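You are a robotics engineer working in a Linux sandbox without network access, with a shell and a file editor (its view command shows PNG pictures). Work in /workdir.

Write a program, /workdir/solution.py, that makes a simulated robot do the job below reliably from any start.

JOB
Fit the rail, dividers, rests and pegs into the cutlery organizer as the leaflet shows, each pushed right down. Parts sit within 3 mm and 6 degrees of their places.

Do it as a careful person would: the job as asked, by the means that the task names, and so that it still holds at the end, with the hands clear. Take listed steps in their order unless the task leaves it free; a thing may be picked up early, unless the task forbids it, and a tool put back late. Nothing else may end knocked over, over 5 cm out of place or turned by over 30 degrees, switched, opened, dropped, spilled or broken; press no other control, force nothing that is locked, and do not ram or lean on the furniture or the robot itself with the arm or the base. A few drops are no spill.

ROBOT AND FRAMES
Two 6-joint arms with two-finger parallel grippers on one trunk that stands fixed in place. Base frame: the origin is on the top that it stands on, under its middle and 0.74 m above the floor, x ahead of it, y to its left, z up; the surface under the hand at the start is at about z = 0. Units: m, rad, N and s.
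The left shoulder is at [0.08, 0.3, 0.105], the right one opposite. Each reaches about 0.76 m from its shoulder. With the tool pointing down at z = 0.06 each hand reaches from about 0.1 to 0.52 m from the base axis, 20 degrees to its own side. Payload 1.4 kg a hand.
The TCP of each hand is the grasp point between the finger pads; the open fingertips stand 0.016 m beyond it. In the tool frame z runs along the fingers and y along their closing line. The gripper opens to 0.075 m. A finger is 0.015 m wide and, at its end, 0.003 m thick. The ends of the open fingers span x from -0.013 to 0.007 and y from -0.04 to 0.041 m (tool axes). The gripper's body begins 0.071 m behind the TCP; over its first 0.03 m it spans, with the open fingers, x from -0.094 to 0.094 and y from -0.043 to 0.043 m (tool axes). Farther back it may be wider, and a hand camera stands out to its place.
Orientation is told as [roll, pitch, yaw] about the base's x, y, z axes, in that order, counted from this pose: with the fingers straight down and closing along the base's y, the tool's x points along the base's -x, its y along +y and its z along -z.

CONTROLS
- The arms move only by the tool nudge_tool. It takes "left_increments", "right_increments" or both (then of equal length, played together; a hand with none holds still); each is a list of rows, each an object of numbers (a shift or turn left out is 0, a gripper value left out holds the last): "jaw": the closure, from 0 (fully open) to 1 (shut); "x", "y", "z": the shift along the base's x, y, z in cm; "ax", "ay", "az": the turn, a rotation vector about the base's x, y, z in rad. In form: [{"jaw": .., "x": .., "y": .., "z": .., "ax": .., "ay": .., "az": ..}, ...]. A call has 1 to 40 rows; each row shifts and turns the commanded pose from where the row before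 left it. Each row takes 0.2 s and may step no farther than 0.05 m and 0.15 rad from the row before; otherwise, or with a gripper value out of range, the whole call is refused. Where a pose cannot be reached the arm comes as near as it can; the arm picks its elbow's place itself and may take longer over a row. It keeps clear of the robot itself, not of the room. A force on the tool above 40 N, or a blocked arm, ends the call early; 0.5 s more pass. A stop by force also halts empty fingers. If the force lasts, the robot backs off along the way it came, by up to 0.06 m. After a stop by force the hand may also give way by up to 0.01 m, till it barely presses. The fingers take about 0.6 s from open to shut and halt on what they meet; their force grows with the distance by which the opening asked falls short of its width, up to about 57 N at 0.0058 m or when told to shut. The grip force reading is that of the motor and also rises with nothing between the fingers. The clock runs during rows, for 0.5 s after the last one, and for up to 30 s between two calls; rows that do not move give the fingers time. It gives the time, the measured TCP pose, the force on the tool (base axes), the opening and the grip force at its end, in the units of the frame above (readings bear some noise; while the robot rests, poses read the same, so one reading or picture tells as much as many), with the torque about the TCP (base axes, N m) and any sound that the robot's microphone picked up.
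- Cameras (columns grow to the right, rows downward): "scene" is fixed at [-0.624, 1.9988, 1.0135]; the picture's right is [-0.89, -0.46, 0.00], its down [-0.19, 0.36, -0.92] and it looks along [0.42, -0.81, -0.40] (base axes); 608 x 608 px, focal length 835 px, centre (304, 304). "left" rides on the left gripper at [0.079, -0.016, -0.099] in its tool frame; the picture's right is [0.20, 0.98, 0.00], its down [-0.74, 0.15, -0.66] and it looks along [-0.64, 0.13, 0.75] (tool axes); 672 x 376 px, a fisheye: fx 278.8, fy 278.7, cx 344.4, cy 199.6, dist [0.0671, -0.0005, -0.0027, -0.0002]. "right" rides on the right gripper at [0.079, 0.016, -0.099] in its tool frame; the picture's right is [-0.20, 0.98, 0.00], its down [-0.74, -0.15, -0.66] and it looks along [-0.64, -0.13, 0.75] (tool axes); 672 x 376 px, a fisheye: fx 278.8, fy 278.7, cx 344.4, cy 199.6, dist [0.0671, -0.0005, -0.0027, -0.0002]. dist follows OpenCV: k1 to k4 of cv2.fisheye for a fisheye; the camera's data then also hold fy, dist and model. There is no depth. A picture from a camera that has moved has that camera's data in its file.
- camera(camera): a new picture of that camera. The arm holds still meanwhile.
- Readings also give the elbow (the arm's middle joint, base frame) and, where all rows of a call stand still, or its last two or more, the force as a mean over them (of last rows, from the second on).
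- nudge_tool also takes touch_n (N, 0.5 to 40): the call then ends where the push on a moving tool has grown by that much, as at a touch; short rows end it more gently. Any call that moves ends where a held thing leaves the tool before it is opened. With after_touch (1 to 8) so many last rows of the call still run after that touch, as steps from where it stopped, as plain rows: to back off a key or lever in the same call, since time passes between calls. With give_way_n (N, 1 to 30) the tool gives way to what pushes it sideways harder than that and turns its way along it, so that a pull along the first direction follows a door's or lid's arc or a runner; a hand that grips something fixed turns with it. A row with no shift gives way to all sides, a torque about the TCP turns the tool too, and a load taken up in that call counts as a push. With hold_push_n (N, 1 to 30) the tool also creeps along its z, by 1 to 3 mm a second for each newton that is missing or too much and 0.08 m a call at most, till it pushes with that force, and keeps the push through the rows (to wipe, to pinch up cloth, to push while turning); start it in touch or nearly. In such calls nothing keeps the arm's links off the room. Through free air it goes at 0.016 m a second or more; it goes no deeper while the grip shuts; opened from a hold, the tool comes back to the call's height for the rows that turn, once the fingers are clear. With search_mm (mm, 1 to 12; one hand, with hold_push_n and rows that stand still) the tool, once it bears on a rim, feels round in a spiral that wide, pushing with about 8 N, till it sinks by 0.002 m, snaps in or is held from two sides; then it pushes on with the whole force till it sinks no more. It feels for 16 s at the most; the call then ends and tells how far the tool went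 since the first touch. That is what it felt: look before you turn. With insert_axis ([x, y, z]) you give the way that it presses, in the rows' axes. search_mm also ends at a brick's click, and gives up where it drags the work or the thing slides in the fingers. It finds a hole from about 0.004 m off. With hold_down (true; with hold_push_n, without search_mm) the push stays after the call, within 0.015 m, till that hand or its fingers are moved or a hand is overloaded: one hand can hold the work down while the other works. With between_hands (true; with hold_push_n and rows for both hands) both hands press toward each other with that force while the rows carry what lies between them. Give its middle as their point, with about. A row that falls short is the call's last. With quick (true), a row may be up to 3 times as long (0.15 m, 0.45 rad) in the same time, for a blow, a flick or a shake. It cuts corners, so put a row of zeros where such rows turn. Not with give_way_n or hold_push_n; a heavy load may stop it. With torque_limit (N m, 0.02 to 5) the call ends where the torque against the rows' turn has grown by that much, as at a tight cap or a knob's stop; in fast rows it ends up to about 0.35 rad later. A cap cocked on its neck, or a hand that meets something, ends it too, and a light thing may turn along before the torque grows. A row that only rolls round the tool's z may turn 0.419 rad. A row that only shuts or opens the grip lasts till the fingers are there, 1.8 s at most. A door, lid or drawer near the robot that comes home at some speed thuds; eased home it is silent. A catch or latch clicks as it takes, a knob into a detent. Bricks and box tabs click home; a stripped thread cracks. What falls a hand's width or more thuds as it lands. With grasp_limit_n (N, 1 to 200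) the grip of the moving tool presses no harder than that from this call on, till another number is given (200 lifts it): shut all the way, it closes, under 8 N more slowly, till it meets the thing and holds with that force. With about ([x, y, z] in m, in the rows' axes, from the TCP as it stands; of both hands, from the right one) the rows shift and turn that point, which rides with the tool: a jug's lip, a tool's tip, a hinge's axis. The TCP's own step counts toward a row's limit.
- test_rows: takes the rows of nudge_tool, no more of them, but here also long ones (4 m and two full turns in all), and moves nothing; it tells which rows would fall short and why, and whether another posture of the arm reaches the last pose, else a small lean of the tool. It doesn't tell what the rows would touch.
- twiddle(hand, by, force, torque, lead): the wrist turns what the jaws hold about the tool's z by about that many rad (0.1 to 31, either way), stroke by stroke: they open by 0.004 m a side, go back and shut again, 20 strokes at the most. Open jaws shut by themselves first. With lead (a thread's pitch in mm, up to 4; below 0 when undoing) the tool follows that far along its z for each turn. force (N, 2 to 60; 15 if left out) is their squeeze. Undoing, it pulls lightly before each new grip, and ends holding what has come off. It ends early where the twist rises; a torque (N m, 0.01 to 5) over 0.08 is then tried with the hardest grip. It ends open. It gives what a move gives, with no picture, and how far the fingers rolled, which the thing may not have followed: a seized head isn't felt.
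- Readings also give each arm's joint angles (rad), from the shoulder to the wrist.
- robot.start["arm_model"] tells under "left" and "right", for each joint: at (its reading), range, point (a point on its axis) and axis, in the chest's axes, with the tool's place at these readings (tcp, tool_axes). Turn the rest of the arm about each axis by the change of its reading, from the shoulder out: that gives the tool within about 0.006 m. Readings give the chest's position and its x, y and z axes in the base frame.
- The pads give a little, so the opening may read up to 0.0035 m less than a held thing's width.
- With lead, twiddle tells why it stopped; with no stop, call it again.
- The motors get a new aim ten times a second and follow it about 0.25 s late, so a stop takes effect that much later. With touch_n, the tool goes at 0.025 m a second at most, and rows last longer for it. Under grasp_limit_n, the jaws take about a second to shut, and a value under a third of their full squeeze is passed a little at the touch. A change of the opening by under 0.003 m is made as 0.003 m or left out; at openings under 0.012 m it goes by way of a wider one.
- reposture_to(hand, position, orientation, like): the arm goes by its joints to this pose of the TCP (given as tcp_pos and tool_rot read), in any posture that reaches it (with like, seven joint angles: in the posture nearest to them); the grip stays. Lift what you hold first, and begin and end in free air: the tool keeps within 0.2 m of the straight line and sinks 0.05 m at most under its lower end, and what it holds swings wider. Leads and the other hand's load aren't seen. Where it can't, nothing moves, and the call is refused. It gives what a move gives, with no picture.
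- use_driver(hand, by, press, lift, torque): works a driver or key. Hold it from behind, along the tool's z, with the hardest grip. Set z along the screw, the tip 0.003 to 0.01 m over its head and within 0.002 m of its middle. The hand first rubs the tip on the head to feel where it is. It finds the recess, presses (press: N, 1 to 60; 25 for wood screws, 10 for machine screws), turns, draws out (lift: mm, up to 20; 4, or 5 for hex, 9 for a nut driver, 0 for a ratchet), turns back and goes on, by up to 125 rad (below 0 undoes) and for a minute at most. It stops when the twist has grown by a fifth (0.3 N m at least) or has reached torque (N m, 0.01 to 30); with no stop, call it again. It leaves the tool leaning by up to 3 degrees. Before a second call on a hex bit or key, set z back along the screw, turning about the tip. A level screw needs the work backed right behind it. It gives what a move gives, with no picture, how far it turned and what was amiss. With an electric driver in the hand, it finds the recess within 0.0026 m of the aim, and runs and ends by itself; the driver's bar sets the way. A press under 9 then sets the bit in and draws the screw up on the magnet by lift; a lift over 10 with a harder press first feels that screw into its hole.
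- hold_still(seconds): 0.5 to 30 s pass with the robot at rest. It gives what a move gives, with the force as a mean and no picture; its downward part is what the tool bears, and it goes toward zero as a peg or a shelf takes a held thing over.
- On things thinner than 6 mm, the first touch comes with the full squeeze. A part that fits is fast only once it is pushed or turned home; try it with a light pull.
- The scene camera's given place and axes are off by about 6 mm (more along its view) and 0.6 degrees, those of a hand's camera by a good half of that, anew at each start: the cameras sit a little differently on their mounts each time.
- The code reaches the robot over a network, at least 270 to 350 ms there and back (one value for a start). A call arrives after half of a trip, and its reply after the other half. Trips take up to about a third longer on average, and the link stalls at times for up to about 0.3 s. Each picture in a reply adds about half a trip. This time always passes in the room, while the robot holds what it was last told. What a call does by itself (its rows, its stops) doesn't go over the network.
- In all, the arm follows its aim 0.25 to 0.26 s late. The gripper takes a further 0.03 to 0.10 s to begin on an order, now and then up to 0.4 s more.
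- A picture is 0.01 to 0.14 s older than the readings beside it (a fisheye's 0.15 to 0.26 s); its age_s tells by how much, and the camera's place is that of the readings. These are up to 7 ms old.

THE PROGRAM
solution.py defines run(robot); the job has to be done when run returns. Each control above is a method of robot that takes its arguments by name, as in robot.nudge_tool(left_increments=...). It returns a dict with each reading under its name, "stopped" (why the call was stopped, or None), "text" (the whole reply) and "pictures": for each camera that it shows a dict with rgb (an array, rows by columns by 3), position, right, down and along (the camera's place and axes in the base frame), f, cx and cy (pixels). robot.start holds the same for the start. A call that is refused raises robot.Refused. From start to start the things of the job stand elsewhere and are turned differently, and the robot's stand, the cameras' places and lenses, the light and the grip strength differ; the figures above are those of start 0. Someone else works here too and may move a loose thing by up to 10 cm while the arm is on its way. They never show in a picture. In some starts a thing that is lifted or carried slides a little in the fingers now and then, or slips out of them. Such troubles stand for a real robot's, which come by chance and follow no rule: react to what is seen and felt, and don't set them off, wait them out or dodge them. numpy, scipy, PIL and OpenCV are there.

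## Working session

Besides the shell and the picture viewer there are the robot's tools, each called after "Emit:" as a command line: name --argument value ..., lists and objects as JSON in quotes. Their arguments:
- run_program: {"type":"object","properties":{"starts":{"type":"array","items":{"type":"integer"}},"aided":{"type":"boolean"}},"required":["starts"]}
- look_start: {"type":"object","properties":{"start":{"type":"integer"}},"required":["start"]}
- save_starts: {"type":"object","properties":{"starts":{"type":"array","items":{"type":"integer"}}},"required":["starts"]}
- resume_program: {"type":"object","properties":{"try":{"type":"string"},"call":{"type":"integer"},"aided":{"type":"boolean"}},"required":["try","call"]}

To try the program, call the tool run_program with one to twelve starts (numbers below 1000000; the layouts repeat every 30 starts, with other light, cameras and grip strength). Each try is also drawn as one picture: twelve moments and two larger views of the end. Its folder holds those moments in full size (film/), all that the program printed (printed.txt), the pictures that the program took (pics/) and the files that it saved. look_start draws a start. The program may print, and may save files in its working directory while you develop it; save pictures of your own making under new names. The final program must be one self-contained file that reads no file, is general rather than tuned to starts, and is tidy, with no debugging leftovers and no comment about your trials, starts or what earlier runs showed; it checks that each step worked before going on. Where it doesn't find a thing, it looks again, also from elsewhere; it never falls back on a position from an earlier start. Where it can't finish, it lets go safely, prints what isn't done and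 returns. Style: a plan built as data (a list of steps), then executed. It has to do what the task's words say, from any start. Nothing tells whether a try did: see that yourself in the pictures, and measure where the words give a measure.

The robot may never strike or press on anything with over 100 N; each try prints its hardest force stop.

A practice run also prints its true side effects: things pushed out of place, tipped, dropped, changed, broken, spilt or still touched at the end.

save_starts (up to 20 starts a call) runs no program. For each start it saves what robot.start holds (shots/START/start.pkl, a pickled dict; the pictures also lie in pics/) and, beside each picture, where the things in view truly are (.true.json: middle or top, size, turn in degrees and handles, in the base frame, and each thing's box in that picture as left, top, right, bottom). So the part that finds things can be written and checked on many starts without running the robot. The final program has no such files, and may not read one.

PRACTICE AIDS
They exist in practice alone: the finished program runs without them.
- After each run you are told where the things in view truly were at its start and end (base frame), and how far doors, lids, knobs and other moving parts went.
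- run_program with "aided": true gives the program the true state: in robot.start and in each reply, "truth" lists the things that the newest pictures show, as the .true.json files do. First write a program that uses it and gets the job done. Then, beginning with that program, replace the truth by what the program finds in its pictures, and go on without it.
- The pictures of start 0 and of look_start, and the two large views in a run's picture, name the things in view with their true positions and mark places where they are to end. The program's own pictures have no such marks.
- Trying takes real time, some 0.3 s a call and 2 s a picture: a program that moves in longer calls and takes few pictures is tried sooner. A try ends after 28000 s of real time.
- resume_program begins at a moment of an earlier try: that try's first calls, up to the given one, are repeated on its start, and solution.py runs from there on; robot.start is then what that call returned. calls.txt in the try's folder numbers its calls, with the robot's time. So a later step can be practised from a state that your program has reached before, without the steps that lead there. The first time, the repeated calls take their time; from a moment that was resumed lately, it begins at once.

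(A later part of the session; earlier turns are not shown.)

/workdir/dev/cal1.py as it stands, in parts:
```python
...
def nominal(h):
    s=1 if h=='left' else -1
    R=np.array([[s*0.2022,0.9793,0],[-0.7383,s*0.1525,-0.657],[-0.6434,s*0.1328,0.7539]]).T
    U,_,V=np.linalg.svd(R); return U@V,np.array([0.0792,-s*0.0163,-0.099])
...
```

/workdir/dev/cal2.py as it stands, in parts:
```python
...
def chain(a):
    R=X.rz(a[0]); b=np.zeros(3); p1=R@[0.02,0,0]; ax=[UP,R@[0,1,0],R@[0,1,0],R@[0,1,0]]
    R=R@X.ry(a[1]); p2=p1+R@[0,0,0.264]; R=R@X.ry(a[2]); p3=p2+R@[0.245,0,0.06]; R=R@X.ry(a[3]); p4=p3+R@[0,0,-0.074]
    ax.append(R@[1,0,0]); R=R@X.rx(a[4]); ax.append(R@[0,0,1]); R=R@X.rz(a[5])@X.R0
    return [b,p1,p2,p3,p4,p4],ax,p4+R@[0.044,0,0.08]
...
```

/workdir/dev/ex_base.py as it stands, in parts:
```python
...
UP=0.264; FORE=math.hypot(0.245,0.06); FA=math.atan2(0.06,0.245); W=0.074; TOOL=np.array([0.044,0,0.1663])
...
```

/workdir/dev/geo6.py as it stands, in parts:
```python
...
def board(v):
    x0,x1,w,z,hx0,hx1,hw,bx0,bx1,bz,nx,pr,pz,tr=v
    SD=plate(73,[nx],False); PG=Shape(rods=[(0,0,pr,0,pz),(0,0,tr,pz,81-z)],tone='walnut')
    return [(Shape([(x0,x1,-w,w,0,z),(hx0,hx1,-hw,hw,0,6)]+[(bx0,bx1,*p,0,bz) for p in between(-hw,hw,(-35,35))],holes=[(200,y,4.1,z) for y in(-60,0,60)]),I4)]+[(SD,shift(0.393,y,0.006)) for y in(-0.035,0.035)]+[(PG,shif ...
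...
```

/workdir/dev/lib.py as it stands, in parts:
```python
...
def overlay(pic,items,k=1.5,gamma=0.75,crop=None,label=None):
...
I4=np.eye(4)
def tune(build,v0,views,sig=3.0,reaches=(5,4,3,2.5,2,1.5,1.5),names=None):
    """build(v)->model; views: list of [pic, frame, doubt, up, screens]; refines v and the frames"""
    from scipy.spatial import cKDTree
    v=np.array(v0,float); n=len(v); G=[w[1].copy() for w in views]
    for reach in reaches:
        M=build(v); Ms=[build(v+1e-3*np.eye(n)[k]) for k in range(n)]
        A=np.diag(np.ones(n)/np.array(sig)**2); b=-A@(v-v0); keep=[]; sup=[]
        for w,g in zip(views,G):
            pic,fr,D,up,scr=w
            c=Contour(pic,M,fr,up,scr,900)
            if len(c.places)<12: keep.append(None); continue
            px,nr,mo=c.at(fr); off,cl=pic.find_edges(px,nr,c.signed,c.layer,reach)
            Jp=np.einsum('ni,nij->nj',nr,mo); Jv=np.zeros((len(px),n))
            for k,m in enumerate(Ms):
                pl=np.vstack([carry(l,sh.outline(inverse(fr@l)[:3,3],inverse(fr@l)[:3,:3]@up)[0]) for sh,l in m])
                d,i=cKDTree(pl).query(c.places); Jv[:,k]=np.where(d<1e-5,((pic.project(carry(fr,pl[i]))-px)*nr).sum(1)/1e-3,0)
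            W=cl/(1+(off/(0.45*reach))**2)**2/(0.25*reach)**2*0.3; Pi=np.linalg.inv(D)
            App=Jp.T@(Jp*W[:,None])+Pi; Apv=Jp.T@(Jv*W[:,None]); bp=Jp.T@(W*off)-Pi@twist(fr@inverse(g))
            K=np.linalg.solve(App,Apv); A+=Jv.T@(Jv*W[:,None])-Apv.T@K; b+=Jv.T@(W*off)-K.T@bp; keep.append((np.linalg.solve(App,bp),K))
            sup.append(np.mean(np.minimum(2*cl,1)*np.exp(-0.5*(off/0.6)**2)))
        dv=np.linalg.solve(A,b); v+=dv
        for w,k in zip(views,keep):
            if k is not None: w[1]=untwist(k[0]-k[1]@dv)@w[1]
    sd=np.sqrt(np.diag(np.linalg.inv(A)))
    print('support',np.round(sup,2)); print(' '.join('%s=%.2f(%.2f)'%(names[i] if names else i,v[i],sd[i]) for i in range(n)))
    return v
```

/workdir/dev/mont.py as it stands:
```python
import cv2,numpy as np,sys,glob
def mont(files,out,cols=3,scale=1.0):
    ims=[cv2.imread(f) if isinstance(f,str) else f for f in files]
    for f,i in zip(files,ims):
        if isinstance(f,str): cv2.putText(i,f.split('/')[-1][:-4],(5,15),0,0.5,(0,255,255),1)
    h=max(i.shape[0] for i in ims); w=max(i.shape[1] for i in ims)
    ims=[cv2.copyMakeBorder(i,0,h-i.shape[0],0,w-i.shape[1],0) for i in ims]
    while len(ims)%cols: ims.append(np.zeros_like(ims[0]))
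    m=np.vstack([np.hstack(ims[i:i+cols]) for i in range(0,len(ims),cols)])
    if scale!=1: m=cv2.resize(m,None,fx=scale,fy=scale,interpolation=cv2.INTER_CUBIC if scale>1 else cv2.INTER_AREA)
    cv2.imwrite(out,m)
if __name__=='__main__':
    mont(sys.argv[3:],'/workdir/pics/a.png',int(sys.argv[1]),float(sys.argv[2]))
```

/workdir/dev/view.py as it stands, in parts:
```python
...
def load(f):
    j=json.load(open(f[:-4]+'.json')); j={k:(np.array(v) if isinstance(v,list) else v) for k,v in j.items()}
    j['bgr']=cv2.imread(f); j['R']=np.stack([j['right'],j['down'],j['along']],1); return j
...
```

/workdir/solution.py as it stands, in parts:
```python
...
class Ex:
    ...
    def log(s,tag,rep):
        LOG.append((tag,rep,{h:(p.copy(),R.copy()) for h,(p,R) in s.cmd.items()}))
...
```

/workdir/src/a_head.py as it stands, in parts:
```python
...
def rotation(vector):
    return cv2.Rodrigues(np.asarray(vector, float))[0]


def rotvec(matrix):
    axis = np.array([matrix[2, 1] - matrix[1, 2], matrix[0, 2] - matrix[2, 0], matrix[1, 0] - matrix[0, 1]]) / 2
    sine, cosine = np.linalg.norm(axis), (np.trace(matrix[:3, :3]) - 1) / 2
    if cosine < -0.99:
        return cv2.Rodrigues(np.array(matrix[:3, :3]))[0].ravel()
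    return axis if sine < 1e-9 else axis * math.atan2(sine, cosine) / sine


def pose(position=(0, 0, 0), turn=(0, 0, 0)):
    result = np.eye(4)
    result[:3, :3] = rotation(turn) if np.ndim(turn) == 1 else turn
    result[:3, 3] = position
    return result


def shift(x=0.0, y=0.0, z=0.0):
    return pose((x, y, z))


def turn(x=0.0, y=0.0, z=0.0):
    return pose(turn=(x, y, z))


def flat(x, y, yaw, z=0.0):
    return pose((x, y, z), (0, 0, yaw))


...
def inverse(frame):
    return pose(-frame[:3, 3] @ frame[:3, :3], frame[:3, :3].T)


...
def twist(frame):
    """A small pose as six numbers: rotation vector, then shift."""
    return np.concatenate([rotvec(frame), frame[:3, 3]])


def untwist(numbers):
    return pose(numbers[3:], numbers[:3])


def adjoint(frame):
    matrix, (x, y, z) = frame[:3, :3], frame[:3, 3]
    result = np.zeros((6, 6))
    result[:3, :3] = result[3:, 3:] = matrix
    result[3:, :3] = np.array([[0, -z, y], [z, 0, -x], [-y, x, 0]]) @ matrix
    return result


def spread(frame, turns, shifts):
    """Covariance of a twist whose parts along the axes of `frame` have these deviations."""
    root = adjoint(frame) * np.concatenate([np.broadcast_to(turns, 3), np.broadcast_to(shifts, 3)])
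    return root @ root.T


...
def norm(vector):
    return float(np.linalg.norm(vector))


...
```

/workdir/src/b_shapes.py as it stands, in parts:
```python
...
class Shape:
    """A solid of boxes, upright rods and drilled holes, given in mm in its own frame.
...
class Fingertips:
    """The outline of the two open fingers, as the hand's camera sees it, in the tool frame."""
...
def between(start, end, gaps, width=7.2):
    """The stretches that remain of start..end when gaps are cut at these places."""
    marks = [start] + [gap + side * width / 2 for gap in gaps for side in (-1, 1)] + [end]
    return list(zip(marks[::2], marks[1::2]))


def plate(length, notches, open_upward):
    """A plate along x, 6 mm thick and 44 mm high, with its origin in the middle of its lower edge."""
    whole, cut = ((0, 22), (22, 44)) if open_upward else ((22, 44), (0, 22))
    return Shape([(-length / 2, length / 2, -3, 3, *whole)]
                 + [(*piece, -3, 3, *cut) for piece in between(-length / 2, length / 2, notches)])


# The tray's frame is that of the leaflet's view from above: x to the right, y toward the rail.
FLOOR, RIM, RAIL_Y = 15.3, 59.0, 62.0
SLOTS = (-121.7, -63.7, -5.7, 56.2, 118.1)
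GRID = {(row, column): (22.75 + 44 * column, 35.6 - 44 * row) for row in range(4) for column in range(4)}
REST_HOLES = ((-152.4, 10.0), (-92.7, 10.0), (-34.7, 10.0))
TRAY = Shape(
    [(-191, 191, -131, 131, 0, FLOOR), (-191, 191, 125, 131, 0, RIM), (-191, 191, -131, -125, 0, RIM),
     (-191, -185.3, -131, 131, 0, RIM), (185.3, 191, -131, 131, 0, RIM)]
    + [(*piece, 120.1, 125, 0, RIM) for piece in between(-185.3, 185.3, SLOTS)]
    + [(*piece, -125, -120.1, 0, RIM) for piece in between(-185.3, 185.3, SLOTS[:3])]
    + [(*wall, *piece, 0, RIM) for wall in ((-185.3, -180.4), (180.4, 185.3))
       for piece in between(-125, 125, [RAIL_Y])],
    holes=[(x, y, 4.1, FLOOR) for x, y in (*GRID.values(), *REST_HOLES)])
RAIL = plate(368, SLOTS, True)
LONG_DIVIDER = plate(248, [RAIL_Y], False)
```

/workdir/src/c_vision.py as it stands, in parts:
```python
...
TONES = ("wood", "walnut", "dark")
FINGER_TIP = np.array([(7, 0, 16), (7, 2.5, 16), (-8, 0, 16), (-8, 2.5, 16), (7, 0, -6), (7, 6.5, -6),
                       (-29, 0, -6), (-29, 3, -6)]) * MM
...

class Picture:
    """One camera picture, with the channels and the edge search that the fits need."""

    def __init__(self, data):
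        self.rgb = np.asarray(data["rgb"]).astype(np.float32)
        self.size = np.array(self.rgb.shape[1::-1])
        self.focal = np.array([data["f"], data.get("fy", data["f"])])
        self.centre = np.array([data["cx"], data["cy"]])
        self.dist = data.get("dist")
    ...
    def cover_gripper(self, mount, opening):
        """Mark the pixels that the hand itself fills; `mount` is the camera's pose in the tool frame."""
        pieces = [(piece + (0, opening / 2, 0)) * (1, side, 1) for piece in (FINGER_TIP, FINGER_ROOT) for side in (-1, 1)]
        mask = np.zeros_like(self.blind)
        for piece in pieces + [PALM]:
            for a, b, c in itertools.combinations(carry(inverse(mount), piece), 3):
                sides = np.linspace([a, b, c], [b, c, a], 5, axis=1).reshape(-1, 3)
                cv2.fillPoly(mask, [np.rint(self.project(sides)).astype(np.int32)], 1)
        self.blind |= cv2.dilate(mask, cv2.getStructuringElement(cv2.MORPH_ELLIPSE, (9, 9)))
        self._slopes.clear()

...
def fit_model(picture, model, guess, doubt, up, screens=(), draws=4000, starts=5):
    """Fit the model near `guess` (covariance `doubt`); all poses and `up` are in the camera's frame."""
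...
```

View /workdir/pics/a.png

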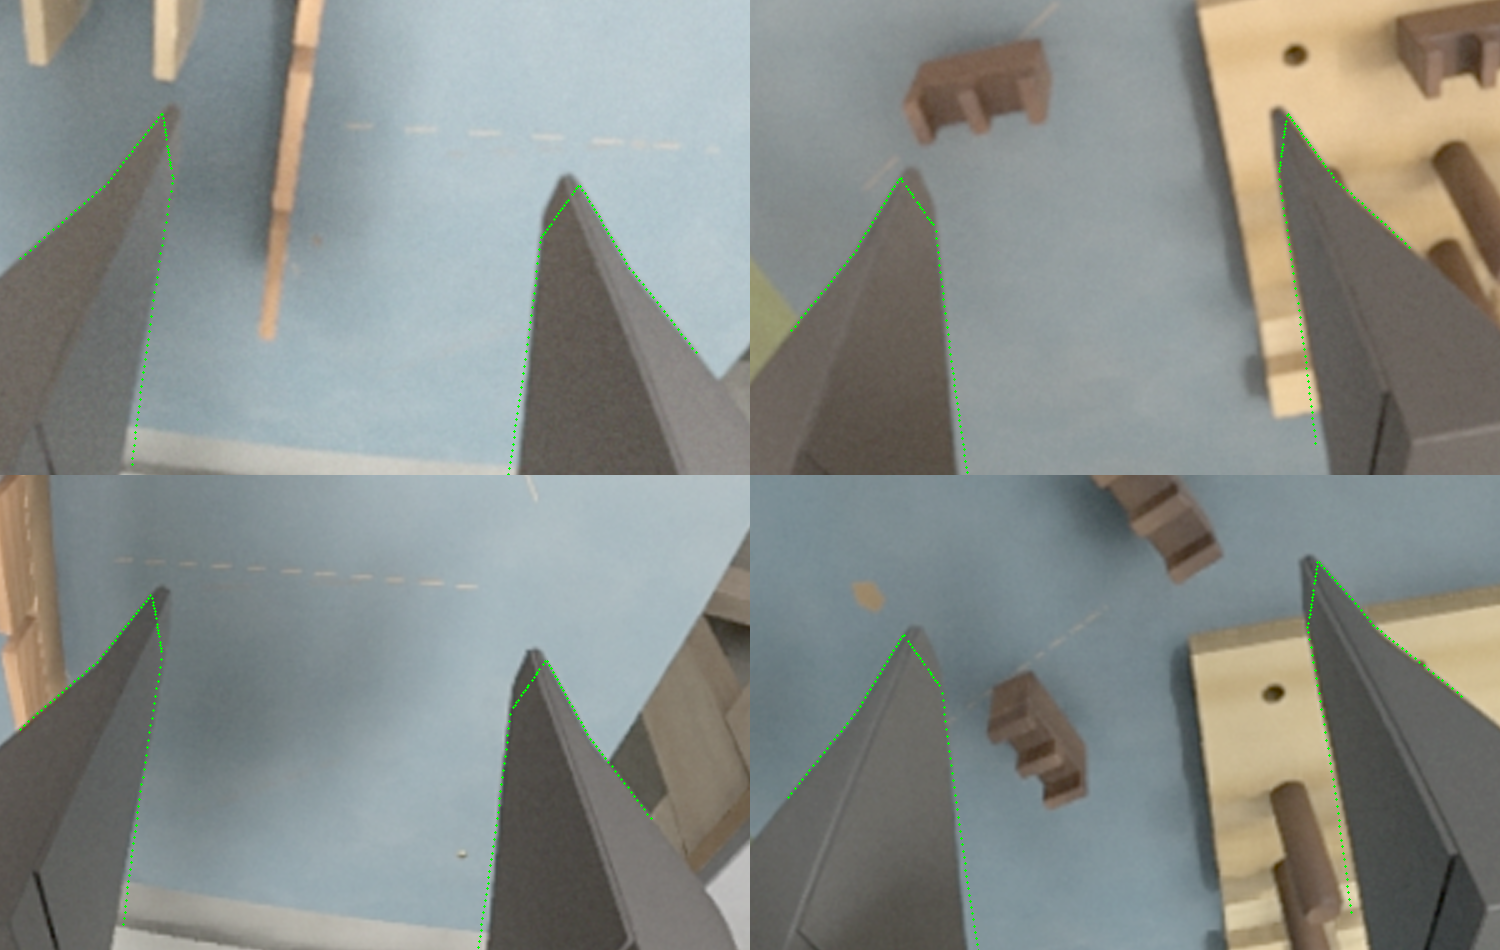

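```bash
cd /workdir; cat > dev/geo8.py <<'E'
from lib import *
import cal1
views=[]
M={h:inverse(pose(cal1.nominal(h)[1],cal1.nominal(h)[0])) for h in HANDS}
for s in range(30):
  st=pickle.load(open(f'shots/{s}/start.pkl','rb'))
  for h in HANDS:
    p=Picture(st['pictures'][h]); views.append([p,M[h],spread(I4,0.35*DEG,2.0*MM),UP,()])
def fing(v):
    xn,a,b,g,zk,zt,c,d,e,y0,y1,x1=v
    return [(Fingertips([(x1,g,-20),(x1,b,zk),(xn,a,zt),(xn,y0,zt),(c,y0,zt),(d,y1,2),(e,y1,-16)],0.0751),I4)]
v=np.array([7,2.5,6.5,12,-6,16,-8,-21,-38,0,0,7.])
for it in range(3):
  for i,w in enumerate(views): w[1]=M[HANDS[i%2]]
  F=[fit_model(w[0],fing(v),w[1],w[2],UP).frame for w in views]
  # keep prior at nominal
  import lib
  G=[w[1] for w in views]
  class V(list): pass
  for w,f in zip(views,F): w.append(f)
  v=tune(fing,v,[w for w in views],sig=2,reaches=(3,2,2,1.5),names='xn a b g zk zt c d e y0 y1 x1'.split(),start=F) 
  for w in views: w.pop()
  E_=np.array([twist(w[1]@inverse(M[HANDS[i%2]])) for i,w in enumerate(views)])
  for k in(0,1): print(np.degrees(E_[k::2,:3].mean(0)),E_[k::2,3:].mean(0)*1000,np.degrees(E_[k::2,:3].std(0)),E_[k::2,3:].std(0)*1000)
ims=[overlay(w[0],[(fing(v),w[1],(0,255,0))],k=2.5,crop=(200,110,500,250),gamma=0.55) for w in views[4:8]]
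mont(ims,'pics/a.png',2)
E
sed -i 's/names=None):/names=None,start=None):/; s/G=\[w\[1\].copy() for w in views\]/G=[w[1].copy() for w in views]\n    for w,f in zip(views,start or []): w[1]=f/; s/pic,fr,D,up,scr=w$/pic,fr,D,up,scr=w[:5]/' dev/lib.py; sed -i "s/print('support',np.round(sup,2))/print('support',np.round(np.percentile(sup,[0,10,50,100]),2))/" dev/lib.py
python3 dev/geo8.py
```

```text
support [0.64 0.79 0.87 0.92]
xn=5.93(0.39) a=3.11(0.18) b=7.65(0.20) g=11.45(0.33) zk=-10.64(0.39) zt=16.51(0.46) c=-5.72(0.45) d=-20.31(0.71) e=-32.38(0.67) y0=0.31(0.16) y1=0.80(0.17) x1=6.33(0.39)
[-0.05  0.14  0.01] [-0.13  0.29 -0.33] [0.17 0.13 0.14] [1.94 1.73 3.95]
[-0.03 -0.1  -0.09] [-0.21 -0.22 -0.1 ] [0.15 0.13 0.18] [1.94 2.13 4.8 ]
support [0.76 0.84 0.9  0.96]
xn=6.31(0.38) a=2.95(0.17) b=7.45(0.19) g=10.96(0.31) zk=-11.37(0.37) zt=16.06(0.43) c=-4.76(0.44) d=-19.11(0.68) e=-31.19(0.63) y0=0.14(0.16) y1=0.61(0.16) x1=6.84(0.38)
[-0.04  0.12  0.03] [-0.31  0.3  -0.55] [0.17 0.13 0.14] [1.76 1.76 3.71]
[-0.02 -0.12 -0.07] [-0.05 -0.24  0.17] [0.15 0.13 0.19] [1.95 2.12 4.84]
support [0.75 0.84 0.9  0.96]
xn=6.63(0.38) a=2.79(0.17) b=7.28(0.19) g=10.67(0.30) zk=-11.67(0.36) zt=15.63(0.42) c=-4.36(0.43) d=-18.36(0.67) e=-30.47(0.62) y0=-0.01(0.16) y1=0.44(0.16) x1=7.14(0.38)
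[-0.04  0.11  0.03] [-0.37  0.33 -0.56] [0.17 0.13 0.14] [1.75 1.75 3.7 ]
[-0.02 -0.12 -0.07] [ 0.01 -0.22  0.17] [0.15 0.14 0.18] [1.93 2.11 4.81]
```

View /workdir/pics/a.png

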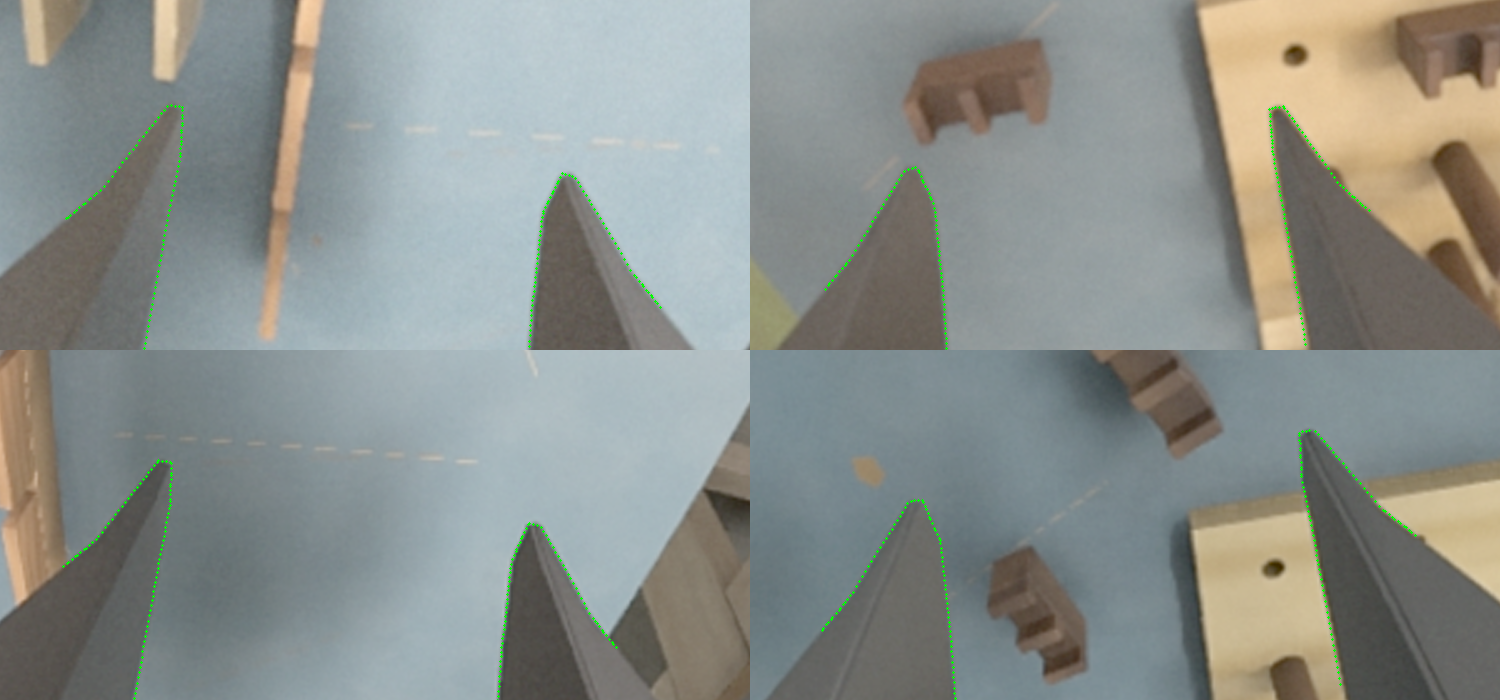

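```bash
cd /workdir; python3 - <<'E'
s=open('src/b_shapes.py').read()
s=s[:s.index("# The tray's frame is that of")]+'''# The tray's frame is that of the leaflet's view from above: x to the right, y toward the rail.
FLOOR, RIM, RAIL_Y = 15.2, 59.0, 62.0
SLOTS = (-122.0, -64.0, -6.0, 56.0, 118.0)
GRID = {(row, column): (22.5 + 44 * column, 35.5 - 44 * row) for row in range(4) for column in range(4)}
REST_HOLES = ((-152.5, 10.0), (-93.0, 10.0), (-35.0, 10.0))
TRAY = Shape(
    [(-191, 191, -131, 131, 0, FLOOR), (-191, 191, 125.2, 131, 0, RIM), (-191, 191, -131, -125.2, 0, RIM),
     (-191, -185.5, -131, 131, 0, RIM), (185.5, 191, -131, 131, 0, RIM)]
    + [(*piece, 120.2, 125.2, 0, RIM) for piece in between(-185.5, 185.5, SLOTS)]
    + [(*piece, -125.2, -120.2, 0, RIM) for piece in between(-185.5, 185.5, SLOTS[:3])]
    + [(*wall, *piece, 0, RIM) for wall in ((-185.5, -180.3), (180.3, 185.5))
       for piece in between(-125.2, 125.2, [RAIL_Y])],
    holes=[(x, y, 4.1, FLOOR) for x, y in (*GRID.values(), *REST_HOLES)])

# The rack that holds the long plates, and the board with the holder of the short ones.
RACK_SLOTS = (-60, -20, 20, 60)
RACK = Shape([(-90, 90, -80, 80, 0, 6)]
             + [(*bar, *piece, 0, 20) for bar in ((-90, -70), (70, 90)) for piece in between(-80, 80, RACK_SLOTS)])
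BOARD_TOP = 16
BOARD_HOLES = ((-105, 60), (-105, 0), (-105, -60))
BOARD = Shape([(-130, 35, -90, 90, 0, BOARD_TOP), (40, 130, -90, 90, 0, 6)]
              + [(75, 115, *piece, 0, 20) for piece in between(-90, 90, (-35, 35))],
              holes=[(x, y, 4.1, BOARD_TOP) for x, y in BOARD_HOLES])

# Pegs and rests have their origin where the pin leaves the body.
PIN = 10
RAIL = plate(368, SLOTS, True)
LONG_DIVIDER = plate(248, [RAIL_Y], False)
SHORT_DIVIDER = plate(73, [-25.5], False)
PEG = Shape(rods=[(0, 0, 8.9, 0, 65)], tone="walnut")
REST = Shape([(-23, 23, -9, 9, 0, 16)] + [(x - 3, x + 3, -9, 9, 0, 30) for x in (-20, 0, 20)], tone="walnut")
FINGERTIPS = Fingertips([(7, 10.8, -20), (7, 7.3, -11.6), (6.6, 2.8, 15.8), (6.6, 0, 15.8), (-4.4, 0, 15.8),
                         (-18.5, 0.45, 2), (-30.6, 0.45, -16)], 75.1 * MM)
'''
open('src/b_shapes.py','w').write(s)
s=open('src/c_vision.py').read()
old=s[s.index('FINGER_TIP = np'):s.index('class Picture')]
s=s.replace(old,'''FINGER_TIP = np.array([(7, 0, 16), (7, 2.8, 16), (-5, 0, 16), (-5, 2.8, 16), (-19, 0, 2), (-19, 2, 2),
                       (7, 0, -12), (7, 7.3, -12), (-28, 0, -12), (-28, 3, -12)]) * MM
FINGER_ROOT = np.array([(7, 0, -12), (7, 7.3, -12), (-28, 0, -12), (-28, 3, -12), (7, 24, -50), (7, 0, -50),
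                        (7, 25, -66), (7, 0, -66), (-75, 0, -66), (-75, 10, -66)]) * MM
PALM = np.array([(x, y, z) for x in (7, -90) for y in (-48, 48) for z in (-66, -100)]) * MM


''')
s=s.replace("cv2.MORPH_ELLIPSE, (9, 9)","cv2.MORPH_ELLIPSE, (7, 7)")
open('src/c_vision.py','w').write(s)
E
cat > src/d_belief.py <<'E'

# ---------------------------------------------------------------- what is known

class Belief:
    """One Kalman filter over the pose errors of all nodes: arm joints, cameras and things."""

    def __init__(self):
        self.nodes, self.covariance = [], np.zeros((0, 0))

    def relation(self, viewer, node):
        """The node's pose in the viewer's frame, and how its twist there depends on the errors."""
        back = inverse(viewer.frame)
        return back @ node.frame, adjoint(back) @ (node.jacobian() - viewer.jacobian())

    def doubt(self, jacobian):
        return jacobian @ self.covariance @ jacobian.T

    def absorb(self, jacobian, doubt, step, information):
        """Take in a fit that moved by `step` from a guess with covariance `doubt`."""
        link = self.covariance @ jacobian.T
        corrections = link @ np.linalg.solve(doubt, step)
        self.covariance -= link @ np.linalg.solve(np.eye(6) + information @ doubt, information) @ link.T
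        self.covariance = (self.covariance + self.covariance.T) / 2
        for node in self.nodes:
            node.error = node.error @ untwist(corrections[node.slots])


class Node:
    """A frame that hangs on a parent frame by a nominal pose and an estimated error."""

    def __init__(self, belief, parent, local, turns, shifts):
        self.belief, self.slots = belief, slice(6 * len(belief.nodes), 6 * len(belief.nodes) + 6)
        belief.nodes.append(self)
        belief.covariance = np.pad(belief.covariance, (0, 6))
        self.put(parent, local, turns, shifts)

    @property
    def frame(self):
        own = self.local @ self.error
        return own if self.parent is None else self.parent.frame @ own

    def jacobian(self):
        result = np.zeros((6, len(self.belief.covariance))) if self.parent is None else self.parent.jacobian()
        result[:, self.slots] += adjoint(self.frame)
        return result

    def put(self, parent, local, turns, shifts):
        """Forget what was known of this node and start from a new guess."""
        self.parent, self.local, self.error = parent, local, np.eye(4)
        self.fade(0, turns, shifts)

    def fade(self, kept, turns, shifts):
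        """Let the error drift: keep this share of it, and fill its doubt up toward these deviations."""
        self.error = untwist(kept * twist(self.error))
        self.belief.covariance[self.slots] *= kept
        self.belief.covariance[:, self.slots] *= kept
        self.blur(np.multiply(turns, math.sqrt(1 - kept ** 2)), np.multiply(shifts, math.sqrt(1 - kept ** 2)))

    def blur(self, turns, shifts, about=np.eye(4)):
        self.belief.covariance[self.slots, self.slots] += spread(about, turns, shifts)

    def hang_on(self, parent):
        """Change the parent; the pose in the world and what is known of it stay."""
        frame, jacobian = self.frame, self.jacobian()
        if parent is not None:
            jacobian -= parent.jacobian()
        change = np.eye(len(self.belief.covariance))
        change[self.slots] = adjoint(inverse(frame)) @ jacobian
        self.belief.covariance = change @ self.belief.covariance @ change.T
        self.parent, self.error = parent, np.eye(4)
        self.local = frame if parent is None else inverse(parent.frame) @ frame


class Thing(Node):
    """A solid on the table, in a fixture or in a hand."""

    def __init__(self, belief, name, shape, parent, local, turns, shifts):
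        super().__init__(belief, parent, local, turns, shifts)
        self.name, self.shape = name, shape
E
cat > src/e_hand.py <<'E'

# ---------------------------------------------------------------- arms

UPPER_ARM, FOREARM, WRIST, TOOL = 0.264, (0.245, 0.06), 0.074, np.array([0.044, 0, 0.1663])
DOWN = np.diag([-1.0, 1.0, -1.0])
JOINT_AXES = np.eye(3)[[2, 1, 1, 1, 0, 2]]
JOINT_PLACES = ((0, 0, 0), (0.02, 0, 0), (0, 0, UPPER_ARM), (FOREARM[0], 0, FOREARM[1]), (0, 0, -WRIST), (0, 0, 0))
JOINT_DOUBTS = np.array([1.0, 1.2, 1.2, 3.0, 1.5, 1.5]) * DEG
FLANGE = pose(DOWN @ TOOL, DOWN)
WANDER = 0.25 * DEG, 1.0 * MM


class Hand:
    """An arm with its gripper and camera.

    Joint angles are kept as turns about JOINT_AXES. A pose is "read" as the motors report it,
    or "true" as the belief has it; `aim` is the read pose that the robot was last told.
    """

    def __init__(self, robot, belief, name):
        self.robot, self.name, self.side = robot, name, 1 if name == "left" else -1
        self.foot = np.array([0.06, 0.3 * self.side, 0.105])
        ranges = np.array([joint["range"] for joint in robot.start["arm_model"][name]["joints"]])
        self.low, self.high = np.sort([self._turns(column) for column in ranges.T], axis=0)
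        self.chain = [Node(belief, None, pose(self.foot), (0.5 * DEG, 1.0 * DEG, 0.3 * DEG), 5 * MM)]
        for axis, doubt in zip(JOINT_AXES, JOINT_DOUBTS):
            self.chain.append(Node(belief, self.chain[-1], np.eye(4), axis * doubt + 0.05 * DEG, 0.4 * MM))
        self.tool = Node(belief, self.chain[-1], FLANGE, *WANDER)
        mount = turn(z=-self.side * 11.67 * DEG) @ turn(y=-41.07 * DEG) @ turn(z=90 * DEG)
        self.camera = Node(belief, self.tool, shift(0.0792, -0.0163 * self.side, -0.099) @ mount,
                           0.35 * DEG, (2 * MM, 2 * MM, 4.5 * MM))
        self.joints = None
        self.take(robot.start)
        self.aim = self.read

    def _turns(self, angles):
        turn_, shoulder, _, elbow, bend, swing, roll = angles
        return np.array([-self.side * turn_, shoulder, elbow - math.pi / 2, bend - math.pi / 2,
                         self.side * (swing - math.pi / 2), self.side * roll])

    def take(self, reply):
        """Follow the readings of a reply."""
        joints = self._turns(reply[self.name + "_joint angles"])
        if self.joints is not None:
            self.tool.fade(math.exp(-norm(joints - self.joints) / 0.8), *WANDER)
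        self.joints = joints
        for node, link in zip(self.chain[1:], self._links(joints)):
            node.local = link
        self.read = self.forward(joints)
        self.opening = reply[self.name + "_gripper_width"]
        self.force = np.array(reply[self.name + "_ft_force"])

    @staticmethod
    def _links(joints):
        return [pose(place, axis * angle) for place, axis, angle in zip(JOINT_PLACES, JOINT_AXES, joints)]

    def forward(self, joints):
        return functools.reduce(np.matmul, self._links(joints), pose(self.foot)) @ FLANGE

    def true_pose(self, joints):
        frame = self.chain[0].frame
        for node, link in zip(self.chain[1:], self._links(joints)):
            frame = frame @ link @ node.error
        return frame @ FLANGE @ self.tool.error

    def backward(self, frame):
        """Joint angles for a read pose, or None beyond the arm's length."""
        x, y, z = frame[:3, 3] - frame[:3, :3] @ TOOL - self.foot
        heading = math.atan2(y, x)
        hand = rotation((0, 0, -heading)) @ frame[:3, :3] @ DOWN
        pitch = math.atan2(hand[0, 2], hand[2, 2])
        out, up = math.hypot(x, y) - JOINT_PLACES[1][0] + WRIST * math.sin(pitch), z + WRIST * math.cos(pitch)
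        forearm = math.hypot(*FOREARM)
        cosine = (out ** 2 + up ** 2 - UPPER_ARM ** 2 - forearm ** 2) / (2 * UPPER_ARM * forearm)
        if abs(cosine) > 0.97:
            return None
        bend = math.acos(cosine)
        shoulder = math.atan2(out, up) - math.atan2(forearm * math.sin(bend), UPPER_ARM + forearm * cosine)
        elbow = bend - math.pi / 2 + math.atan2(FOREARM[1], FOREARM[0])
        return np.array([heading, shoulder, elbow, pitch - shoulder - elbow,
                         math.asin(min(1, max(-1, -hand[1, 2]))), math.atan2(hand[1, 0], hand[1, 1])])

    def solve(self, goal, rounds=3):
        """Joint angles that truly bring the tool to `goal`, or None."""
        read = goal @ inverse(self.tool.frame) @ self.read
        for _ in range(rounds - 1):
            joints = self.backward(read)
            if joints is None:
                return None
            read = goal @ inverse(self.true_pose(joints)) @ read
        return self.backward(read)

    def slack(self, joints):
        """How far the nearest joint is from its stop."""
        return -1.0 if joints is None else min((joints - self.low).min(), (self.high - joints).min())
E
python3 - <<'E'
import sys; sys.path.insert(0,'/workdir/dev')
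from lib import *
import cal1
st=pickle.load(open('/workdir/shots/3/start.pkl','rb'))
am=st['arm_model']['left']; print(am.keys(), am['joints'][0] if 'joints' in am else am)
class R: start=st
b=Belief()
for n in HANDS:
    h=Hand(R,b,n); print(h.low,h.high); print(h.read[:3,3],st[n+'_tcp_pos'],h.backward(h.read)-h.joints)
    print(twist(inverse(h.camera.frame)@Picture(st['pictures'][n]).given)*1000)
    print(h.camera.local[:3,:3]-cal1.nominal(n)[0])
print(st['left_joint angles'])
E
```

```text
dict_keys(['at', 'range', 'point', 'axis', 'slides', 'tcp', 'tool_axes']) {'at': [0.00436, 0.43563, 0.0, 1.26571, 1.44443, 1.56539, 0.00977], 'range': [[-2.58309, 3.01942], [-1.53589, 2.05949], [0.0, 0.0], [0.03491, 3.05433], [-1.53589, 1.53589], [0.03491, 3.10669], [-2.05949, 2.05949]], 'point': [[0.06, 0.3, -0.0409], [0.08, 0.2999, 0.0], [0.08, 0.2999, 0.0], [0.1914, 0.2994, 0.2394], [0.4421, 0.2983, 0.267], [0.4813, 0.2981, 0.1928], [0.4416, 0.2981, 0.1577]], 'axis': [[0.0, 0.0, -1.0], [0.0044, 1.0, 0.0], [0.0, 0.0, 0.0], [0.0044, 1.0, 0.0], [0.0044, 1.0, 0.0], [1.0, -0.0044, -0.0042], [0.0042, 0.0054, 1.0]], 'slides': [False, False, False, False, False, False, False], 'tcp': [0.3971, 0.2972, 0.0269], 'tool_axes': [[-1.0, -0.0053, 0.0043], [-0.0054, 1.0, -0.0054], [-0.0042, -0.0054, -1.0]]}Traceback (most recent call last):
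  File "<stdin>", line 9, in <module>
  File "/workdir/src/e_hand.py", line 23, in __init__
    ranges = np.array([joint["range"] for joint in robot.start["arm_model"][name]["joints"]])
                                                   ~~~~~~~~~~~~~~~~~~~~~~~~~~~~~~^^^^^^^^^^
KeyError: 'joints'
```

```bash
cd /workdir; python3 - <<'E'
s=open('src/e_hand.py').read()
s=s.replace('''np.array([joint["range"] for joint in robot.start["arm_model"][name]["joints"]])''','''np.array(robot.start["arm_model"][name]["range"])''')
s=s.replace("self.aim = self.read","self.aim = self.joints").replace("`aim` is the read pose that the robot was last told.","`aim` holds the joint angles that the robot was last told.")
s+='''
    def play(self, path=(), jaw=None, pace=1.0, pause=0, **options):
        """Move the aim through a list of joint angles; tells whether the arm went all the way."""
        poses = [self.forward(self.aim)]
        for start, end in zip([self.aim, *path], path):
            count = 1
            while True:
                steps = [self.forward(joints) for joints in np.linspace(start, end, count + 1)]
                size = max(max(norm(b[:3, 3] - a[:3, 3]) / 0.04, norm(rotvec(b @ inverse(a))) / 0.13)
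                           for a, b in zip(steps, steps[1:])) / pace
                if size <= 1:
                    break
                count = max(count + 1, math.ceil(count * size))
            poses += steps[1:]
        rows = [dict(zip(("x", "y", "z", "ax", "ay", "az"), map(float, (*(b - a)[:3, 3] * 100, *rotvec(b @ inverse(a))))))
                for a, b in zip(poses, poses[1:])] + [{"x": 0.0} for _ in range(pause)]
        rows = rows or [{}]
        if jaw is not None:
            rows[0]["jaw"] = min(1.0, max(0.0, 1 - jaw / 0.0755))
        for first in range(0, len(rows), 40):
            self.reply = self.robot.nudge_tool(**{self.name + "_increments": rows[first:first + 40]}, **options)
            self.take(self.reply)
            if self.reply["stopped"] or "out of reach" in self.reply["text"]:
                self.aim = self.joints
                return False
        self.aim = path[-1] if len(path) else self.aim
        return True
'''
open('src/e_hand.py','w').write(s)
E
python3 - <<'E'
import sys; sys.path.insert(0,'/workdir/dev')
from lib import *
import cal1
st=pickle.load(open('/workdir/shots/3/start.pkl','rb'))
class R: start=st
b=Belief()
for n in HANDS:
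    h=Hand(R,b,n); print(h.low,h.high); print(h.read[:3,3],st[n+'_tcp_pos'],h.backward(h.read)-h.joints)
    print(twist(inverse(h.camera.frame)@Picture(st['pictures'][n]).given)*1000)
    print(abs(h.camera.local[:3,:3]-cal1.nominal(n)[0]).max())
t=time.time()
for i in range(100): h.solve(h.read)
print(time.time()-t)
E
cat > dev/mk.sh <<'E'
#!/bin/bash
# usage: dev/mk.sh [experiment.py]
cd /workdir; cat src/*.py $1 > solution.py; python3 -m py_compile solution.py && wc -l solution.py
E
chmod +x dev/mk.sh
cat > dev/x_common.py <<'E'


# ---- experiment helpers
import pickle, time
np.set_printoptions(precision=2,suppress=True,linewidth=200)
class X:
    def __init__(s,robot):
        s.robot=robot; s.b=Belief(); s.h={n:Hand(robot,s.b,n) for n in HANDS}; s.things=[]; s.log=[]
        T={}
        for t in robot.start['truth']: T.setdefault(t['name'],[]).append(t)
        s.T=T; y0=T['cross rail'][0]['centre'][1]-0.38; o=T['cutlery organizer'][0]
        fl=((1e-4,1e-4,0.02),(0.005,0.005,1e-5)); tight=(0.2*DEG,0.2*MM)
        s.tray=s.add('tray',TRAY,None,flat(*o['centre'][:2],o['yaw']*DEG),*fl)
        s.rack=s.add('rack',RACK,None,shift(0.305,y0+0.32),*fl)
        s.board=s.add('board',BOARD,None,shift(0.305,y0-0.32),*fl)
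        s.rail=s.add('rail',RAIL,s.rack,shift(0.055,0.06,0.006),*tight)
        s.long=[s.add('long',LONG_DIVIDER,s.rack,shift(0,y*MM,0.006),*tight) for y in RACK_SLOTS[:3]]
        s.short=[s.add('short',SHORT_DIVIDER,s.board,shift(0.088,y,0.006),*tight) for y in(0.035,-0.035)]
        s.pegs=[s.add('peg',PEG,s.board,shift(x,y,0.016),*tight) for x in(-0.045,0.01) for y in(0.055,0,-0.055)]
        for n in HANDS: s.fingers(Picture(robot.start['pictures'][n]),s.h[n])
    def add(s,name,shape,parent,local,a,b):
        t=Thing(s.b,name,shape,parent,local,a,b); s.things.append(t); return t
    def fingers(s,pic,h):
        g,H=s.b.relation(h.camera,h.tool); D=s.b.doubt(H)+spread(np.eye(4),0.02*DEG,0.1*MM)
        f=fit_model(pic,[(FINGERTIPS,np.eye(4))],g,D,UP); s.b.absorb(H,D,twist(f.frame@inverse(g)),f.information)
        print('fingers',h.name,'%.2f'%f.support,twist(h.camera.error)*1000)
    def pic(s,h):
        d=s.robot.camera(camera=h.name)['pictures'][h.name]; p=Picture(d); p.cover_gripper(h.camera.local@h.camera.error,h.opening)
        s.log.append(dict(hand=h.name,data=d,opening=h.opening,mount=h.camera.local@h.camera.error,cam=h.camera.frame,joints=h.joints,things=[(t.name,t.frame) for t in s.things]))
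        return p
    def measure(s,p,h,t,group=True,show=True):
        mem=[t]+[u for u in s.things if u.parent is t and group]; back=inverse(h.camera.frame)
        g,H=s.b.relation(h.camera,t); D=s.b.doubt(H)+spread(np.eye(4),0.03*DEG,0.1*MM)
        f=fit_model(p,[(u.shape,inverse(t.frame)@u.frame) for u in mem],g,D,back[:3,2],[(u.shape,back@u.frame) for u in s.things if u not in mem])
        ok=f.support>0.5 and f.count>40
        if ok: s.b.absorb(H,D,twist(f.frame@inverse(g)),f.information)
        if show: print('  fit',t.name,'%.2f %d cost %.1f'%(f.support,f.count,f.cost),twist(inverse(g)@f.frame)*1000,'' if ok else 'REJECT')
        s.log[-1].update(cam=h.camera.frame,things=[(t.name,t.frame) for t in s.things])
        return f
    def go(s,h,goal,**kw):
        q=h.solve(goal)
        if h.slack(q)<0.01: print('UNREACHABLE',goal[:3,3],q); s.save(); raise SystemExit
        ok=h.play([q],**kw)
        if not ok: print(h.reply['stopped'],h.reply['text'][:300])
    def save(s): pickle.dump(s.log,open('log.pkl','wb'))
def tool(x,y,z,yaw=0,tilt=0): return flat(x,y,yaw,z)@turn(y=-tilt)@pose(turn=DOWN)
def err(h,goal): d=twist(inverse(goal)@h.tool.frame); return np.r_[(h.tool.frame[:3,3]-goal[:3,3])*1000,np.degrees(goal[:3,:3]@d[:3])]
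E
cat > dev/x1.py <<'E'
def run(robot):
    e=X(robot); h=e.h['right']; y=e.board.frame[1,3]
    g=tool(0.30,y,0.13,0,0.15); e.go(h,g)
    def J(): return (h.joints-h.aim)*1000
    print('after move',J()); h.take(robot.hold_still(seconds=0.5)); print('held',J()); h.take(robot.hold_still(seconds=2)); print('held',J())
    e.measure(e.pic(h),h,e.board)
    # small steps in each joint
    for d in (np.array([1,1,1,1,1,1.]),-np.array([1,1,1,1,1,1.])):
        q0=h.joints.copy(); a0=h.aim.copy()
        for k in range(8):
            h.play([h.aim+0.003*d]); print('aim',(h.aim-a0)*1000,'moved',(h.joints-q0)*1000,'F',h.force)
    e.measure(e.pic(h),h,e.board)
    rnd=np.random.default_rng(0)
    for mode in range(3):
      for k in range(4):
        g2=shift(*rnd.normal(0,0.01,3))@g; q=h.solve(g2)
        if mode==0: h.play([q],pause=2)
        if mode==1: h.play([q+a*np.array([1,1,1,2,2,2]) for a in(0.012,0.012,-0.009,-0.009,0.006,0.006,-0.004,-0.004,0.002,0.002,0)],pause=1)
        if mode==2: h.play([q+a*np.array([1,1,1,2,2,2]) for a in(0.02,-0.017,0.014,-0.011,0.008,-0.005,0.002,0)],pause=1)
        print('mode',mode,J(),'tcp',err(h,g2))
        if mode==0:
            for i in range(3):
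                h.play([h.aim+(q-h.joints)*0.8]); print('    integ',(h.joints-q)*1000,'tcp',err(h,g2))
        e.measure(e.pic(h),h,e.board)
    print(h.reply['text'])
    e.save()
E
cat dev/x_common.py dev/x1.py > /tmp/x.py; dev/mk.sh /tmp/x.py
```

```text
[-3.02 -1.54 -1.54 -3.11 -1.54 -2.06] [ 2.58  2.06  1.48 -0.03  1.54  2.06]
[0.4  0.3  0.13] [0.3971, 0.297, 0.1318] [-0. -0.  0. -0. -0.  0.]
[-0.8   0.65 -0.06  0.47  0.07  0.6 ]
6.343698313004964e-05
[-2.58 -1.54 -1.54 -3.11 -1.54 -2.06] [ 3.02  2.06  1.48 -0.03  1.54  2.06]
[ 0.09 -0.64  0.13] [0.0863, -0.6426, 0.1317] [-0. -0.  0. -0.  0.  0.]
[ 0.37  1.3   1.09 -0.58  1.63 -1.33]
6.343698313004964e-05
0.01687908172607422
753 solution.py
```

Emit:
run_program --starts '[26]' --aided true

```text
start 26: the program ran to its end; ended at 77 s after 57 calls; force stops 0; side effects: none; picture: runs/006_start26/film.png
truly, at the start (base frame, m): cutlery organizer middle [0.331, 0.18, 0.03], turned -89.0 degrees; cross rail middle [0.36, 0.53, 0.028], turned 0.0 degrees; long divider middle [0.305, 0.49, 0.028], turned 0.0 degrees; long divider middle [0.305, 0.45, 0.028], turned 0.0 degrees; long divider middle [0.305, 0.41, 0.028], turned 0.0 degrees; short divider middle [0.393, -0.135, 0.028], turned 0.0 degrees; short divider middle [0.393, -0.205, 0.028], turned 0.0 degrees; dish peg middle [0.26, -0.115, 0.043], turned -90.0 degrees; dish peg middle [0.26, -0.17, 0.043], turned -90.0 degrees; dish peg middle [0.26, -0.225, 0.043], turned -90.0 degrees; dish peg middle [0.315, -0.115, 0.043], turned -90.0 degrees; dish peg middle [0.315, -0.17, 0.043], turned -90.0 degrees; dish peg middle [0.315, -0.225, 0.043], turned -90.0 degrees; cutlery rest middle [0.124, -0.032, 0.02], turned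 -59.0 degrees; cutlery rest middle [0.122, -0.138, 0.02], turned 151.0 degrees; cutlery rest middle [0.146, -0.252, 0.02], turned 64.0 degrees
truly, at the end (base frame, m): cutlery organizer middle [0.331, 0.18, 0.03], turned -89.0 degrees; cross rail middle [0.36, 0.53, 0.028], turned 0.0 degrees; long divider middle [0.305, 0.49, 0.028], turned 0.0 degrees; long divider middle [0.305, 0.45, 0.028], turned 0.0 degrees; long divider middle [0.305, 0.41, 0.028], turned 0.0 degrees; short divider middle [0.393, -0.135, 0.028], turned 0.0 degrees; short divider middle [0.393, -0.205, 0.028], turned 0.0 degrees; dish peg middle [0.26, -0.115, 0.043], turned -90.0 degrees; dish peg middle [0.26, -0.17, 0.043], turned -90.0 degrees; dish peg middle [0.26, -0.225, 0.043], turned -90.0 degrees; dish peg middle [0.315, -0.115, 0.043], turned -90.0 degrees; dish peg middle [0.315, -0.17, 0.043], turned -90.0 degrees; dish peg middle [0.315, -0.225, 0.043], turned -90.0 degrees; cutlery rest middle [0.124, -0.032, 0.02], turned -59.0 degrees; cutlery rest middle [0.122, -0.138, 0.02], turned 151.0 degrees; cutlery rest middle [0.146, -0.252, 0.02], turned 64.0 degrees
ost 0.3 [ 0.72 -0.48  0.2   0.14  0.19 -0.18] 
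mode 0 [ 3.    2.27  2.68 -6.27 -0.1  -5.33] tcp [ 0.42  1.35 -1.26  0.09 -0.06 -0.13]
    integ [ 2.   -1.73  2.68 -0.27 -0.1  -4.33] tcp [-0.85  0.38 -0.28  0.03  0.04 -0.13]
    integ [-4.   -1.73 -0.32 -0.27 -0.1  -0.33] tcp [ 0.52 -0.84  0.46  0.07 -0.11 -0.25]
    integ [-0.    2.27 -4.32  2.73 -0.1  -0.33] tcp [ 0.32  0.22  0.51 -0.    0.04 -0.02]
  fit board 0.70 900 cost 0.9 [-0.51 -1.63  1.45  0.32  0.3   0.11] 
mode 1 [ 2.42  1.35 -3.63  3.99  3.53 -0.95] tcp [-0.66  1.09  0.63  0.15  0.18  0.12]
  fit board 0.67 900 cost 3.5 [ 0.92  1.24  1.2  -0.88  0.68  0.25] 
mode 1 [ 0.61  3.95 -2.45  3.37  1.93  0.94] tcp [-0.43  0.39 -0.31 -0.03  0.3   0.11]
  fit board 0.69 900 cost 1.5 [-1.36 -0.71  0.27  0.23 -0.7  -0.29] 
mode 1 [-0.88  4.3  -3.33  5.22  2.07 -3.62] tcp [-0.43  0.08 -0.26 -0.03  0.37 -0.23]
  fit board 0.71 900 cost 2.6 [-0.14  2.07 -2.56 -0.3  -0.36 -0.38] 
mode 1 [ 0.43  1.55 -1.86  5.06 -0.43 -5.08] tcp [-0.75 -0.06  0.05 -0.09  0.25 -0.27]
  fit board 0.68 900 cost 2.3 [ 1.49 -0.8  -0.1   0.38  0.77  0.42] 
mode 2 [-1.13  1.21 -3.5   4.02  0.25  0.1 ] tcp [ 0.02 -0.28  0.57 -0.03  0.1  -0.06]
  fit board 0.68 900 cost 0.6 [ 0.26 -0.67  0.58  0.36  0.04  0.14] 
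mode 2 [-0.38  1.71 -1.29  5.25  2.75  1.13] tcp [-0.99 -0.13 -0.03 -0.01  0.36  0.06]
  fit board 0.70 900 cost 3.5 [-0.86  1.97  0.57 -0.9  -0.5  -0.34] 
mode 2 [-0.18  0.45  0.76  0.86  3.08 -0.49] tcp [-0.57  0.26 -0.27  0.11  0.19 -0.01]
  fit board 0.69 900 cost 0.2 [ 0.32  0.01  0.14 -0.07  0.13 -0.1 ] 
mode 2 [-0.88  3.73 -5.76  6.12 -0.66  2.09] tcp [ 0.08 -0.42  0.46 -0.15  0.2   0.07]
  fit board 0.68 900 cost 0.6 [-0.23  0.48  0.31 -0.12  0.38 -0.05] 
time: 76.1
left_tcp_pos: [0.3968, 0.297, 0.1326]
left_tool_rot: [-0.005, 0.003, 0.004]
left_ft_force: [0.6, -0.6, -0.2]
left_moment: [0.03, -0.03, -0.01]
left_gripper_width: 0.0751
left_grasp_force: 0.0
left_joint angles: [0.005, 0.435, 0.0, 1.264, 1.447, 1.566, 0.009]
left_elbow: [0.1909, 0.2991, 0.3441]
right_tcp_pos: [0.306, -0.1645, 0.1331]
right_tool_rot: [0.03, -0.155, -0.023]
right_ft_force: [-2.5, -1.3, -1.7]
right_moment: [0.0, -0.03, 0.02]
right_gripper_width: 0.0751
right_grasp_force: 0.0
right_joint angles: [0.459, 0.042, 0.0, 1.735, 1.215, 1.616, 0.476]
right_elbow: [0.088, -0.286, 0.369]
right joints allow a turn about the tool's z of: [1.571, -2.618]
chest position: [0.0002, 0.0001, 0.1048]
chest axes: [[1.0, 0.0, 0.0], [0.0, 1.0, 0.0], [0.0, 0.0, 1.0]]
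```

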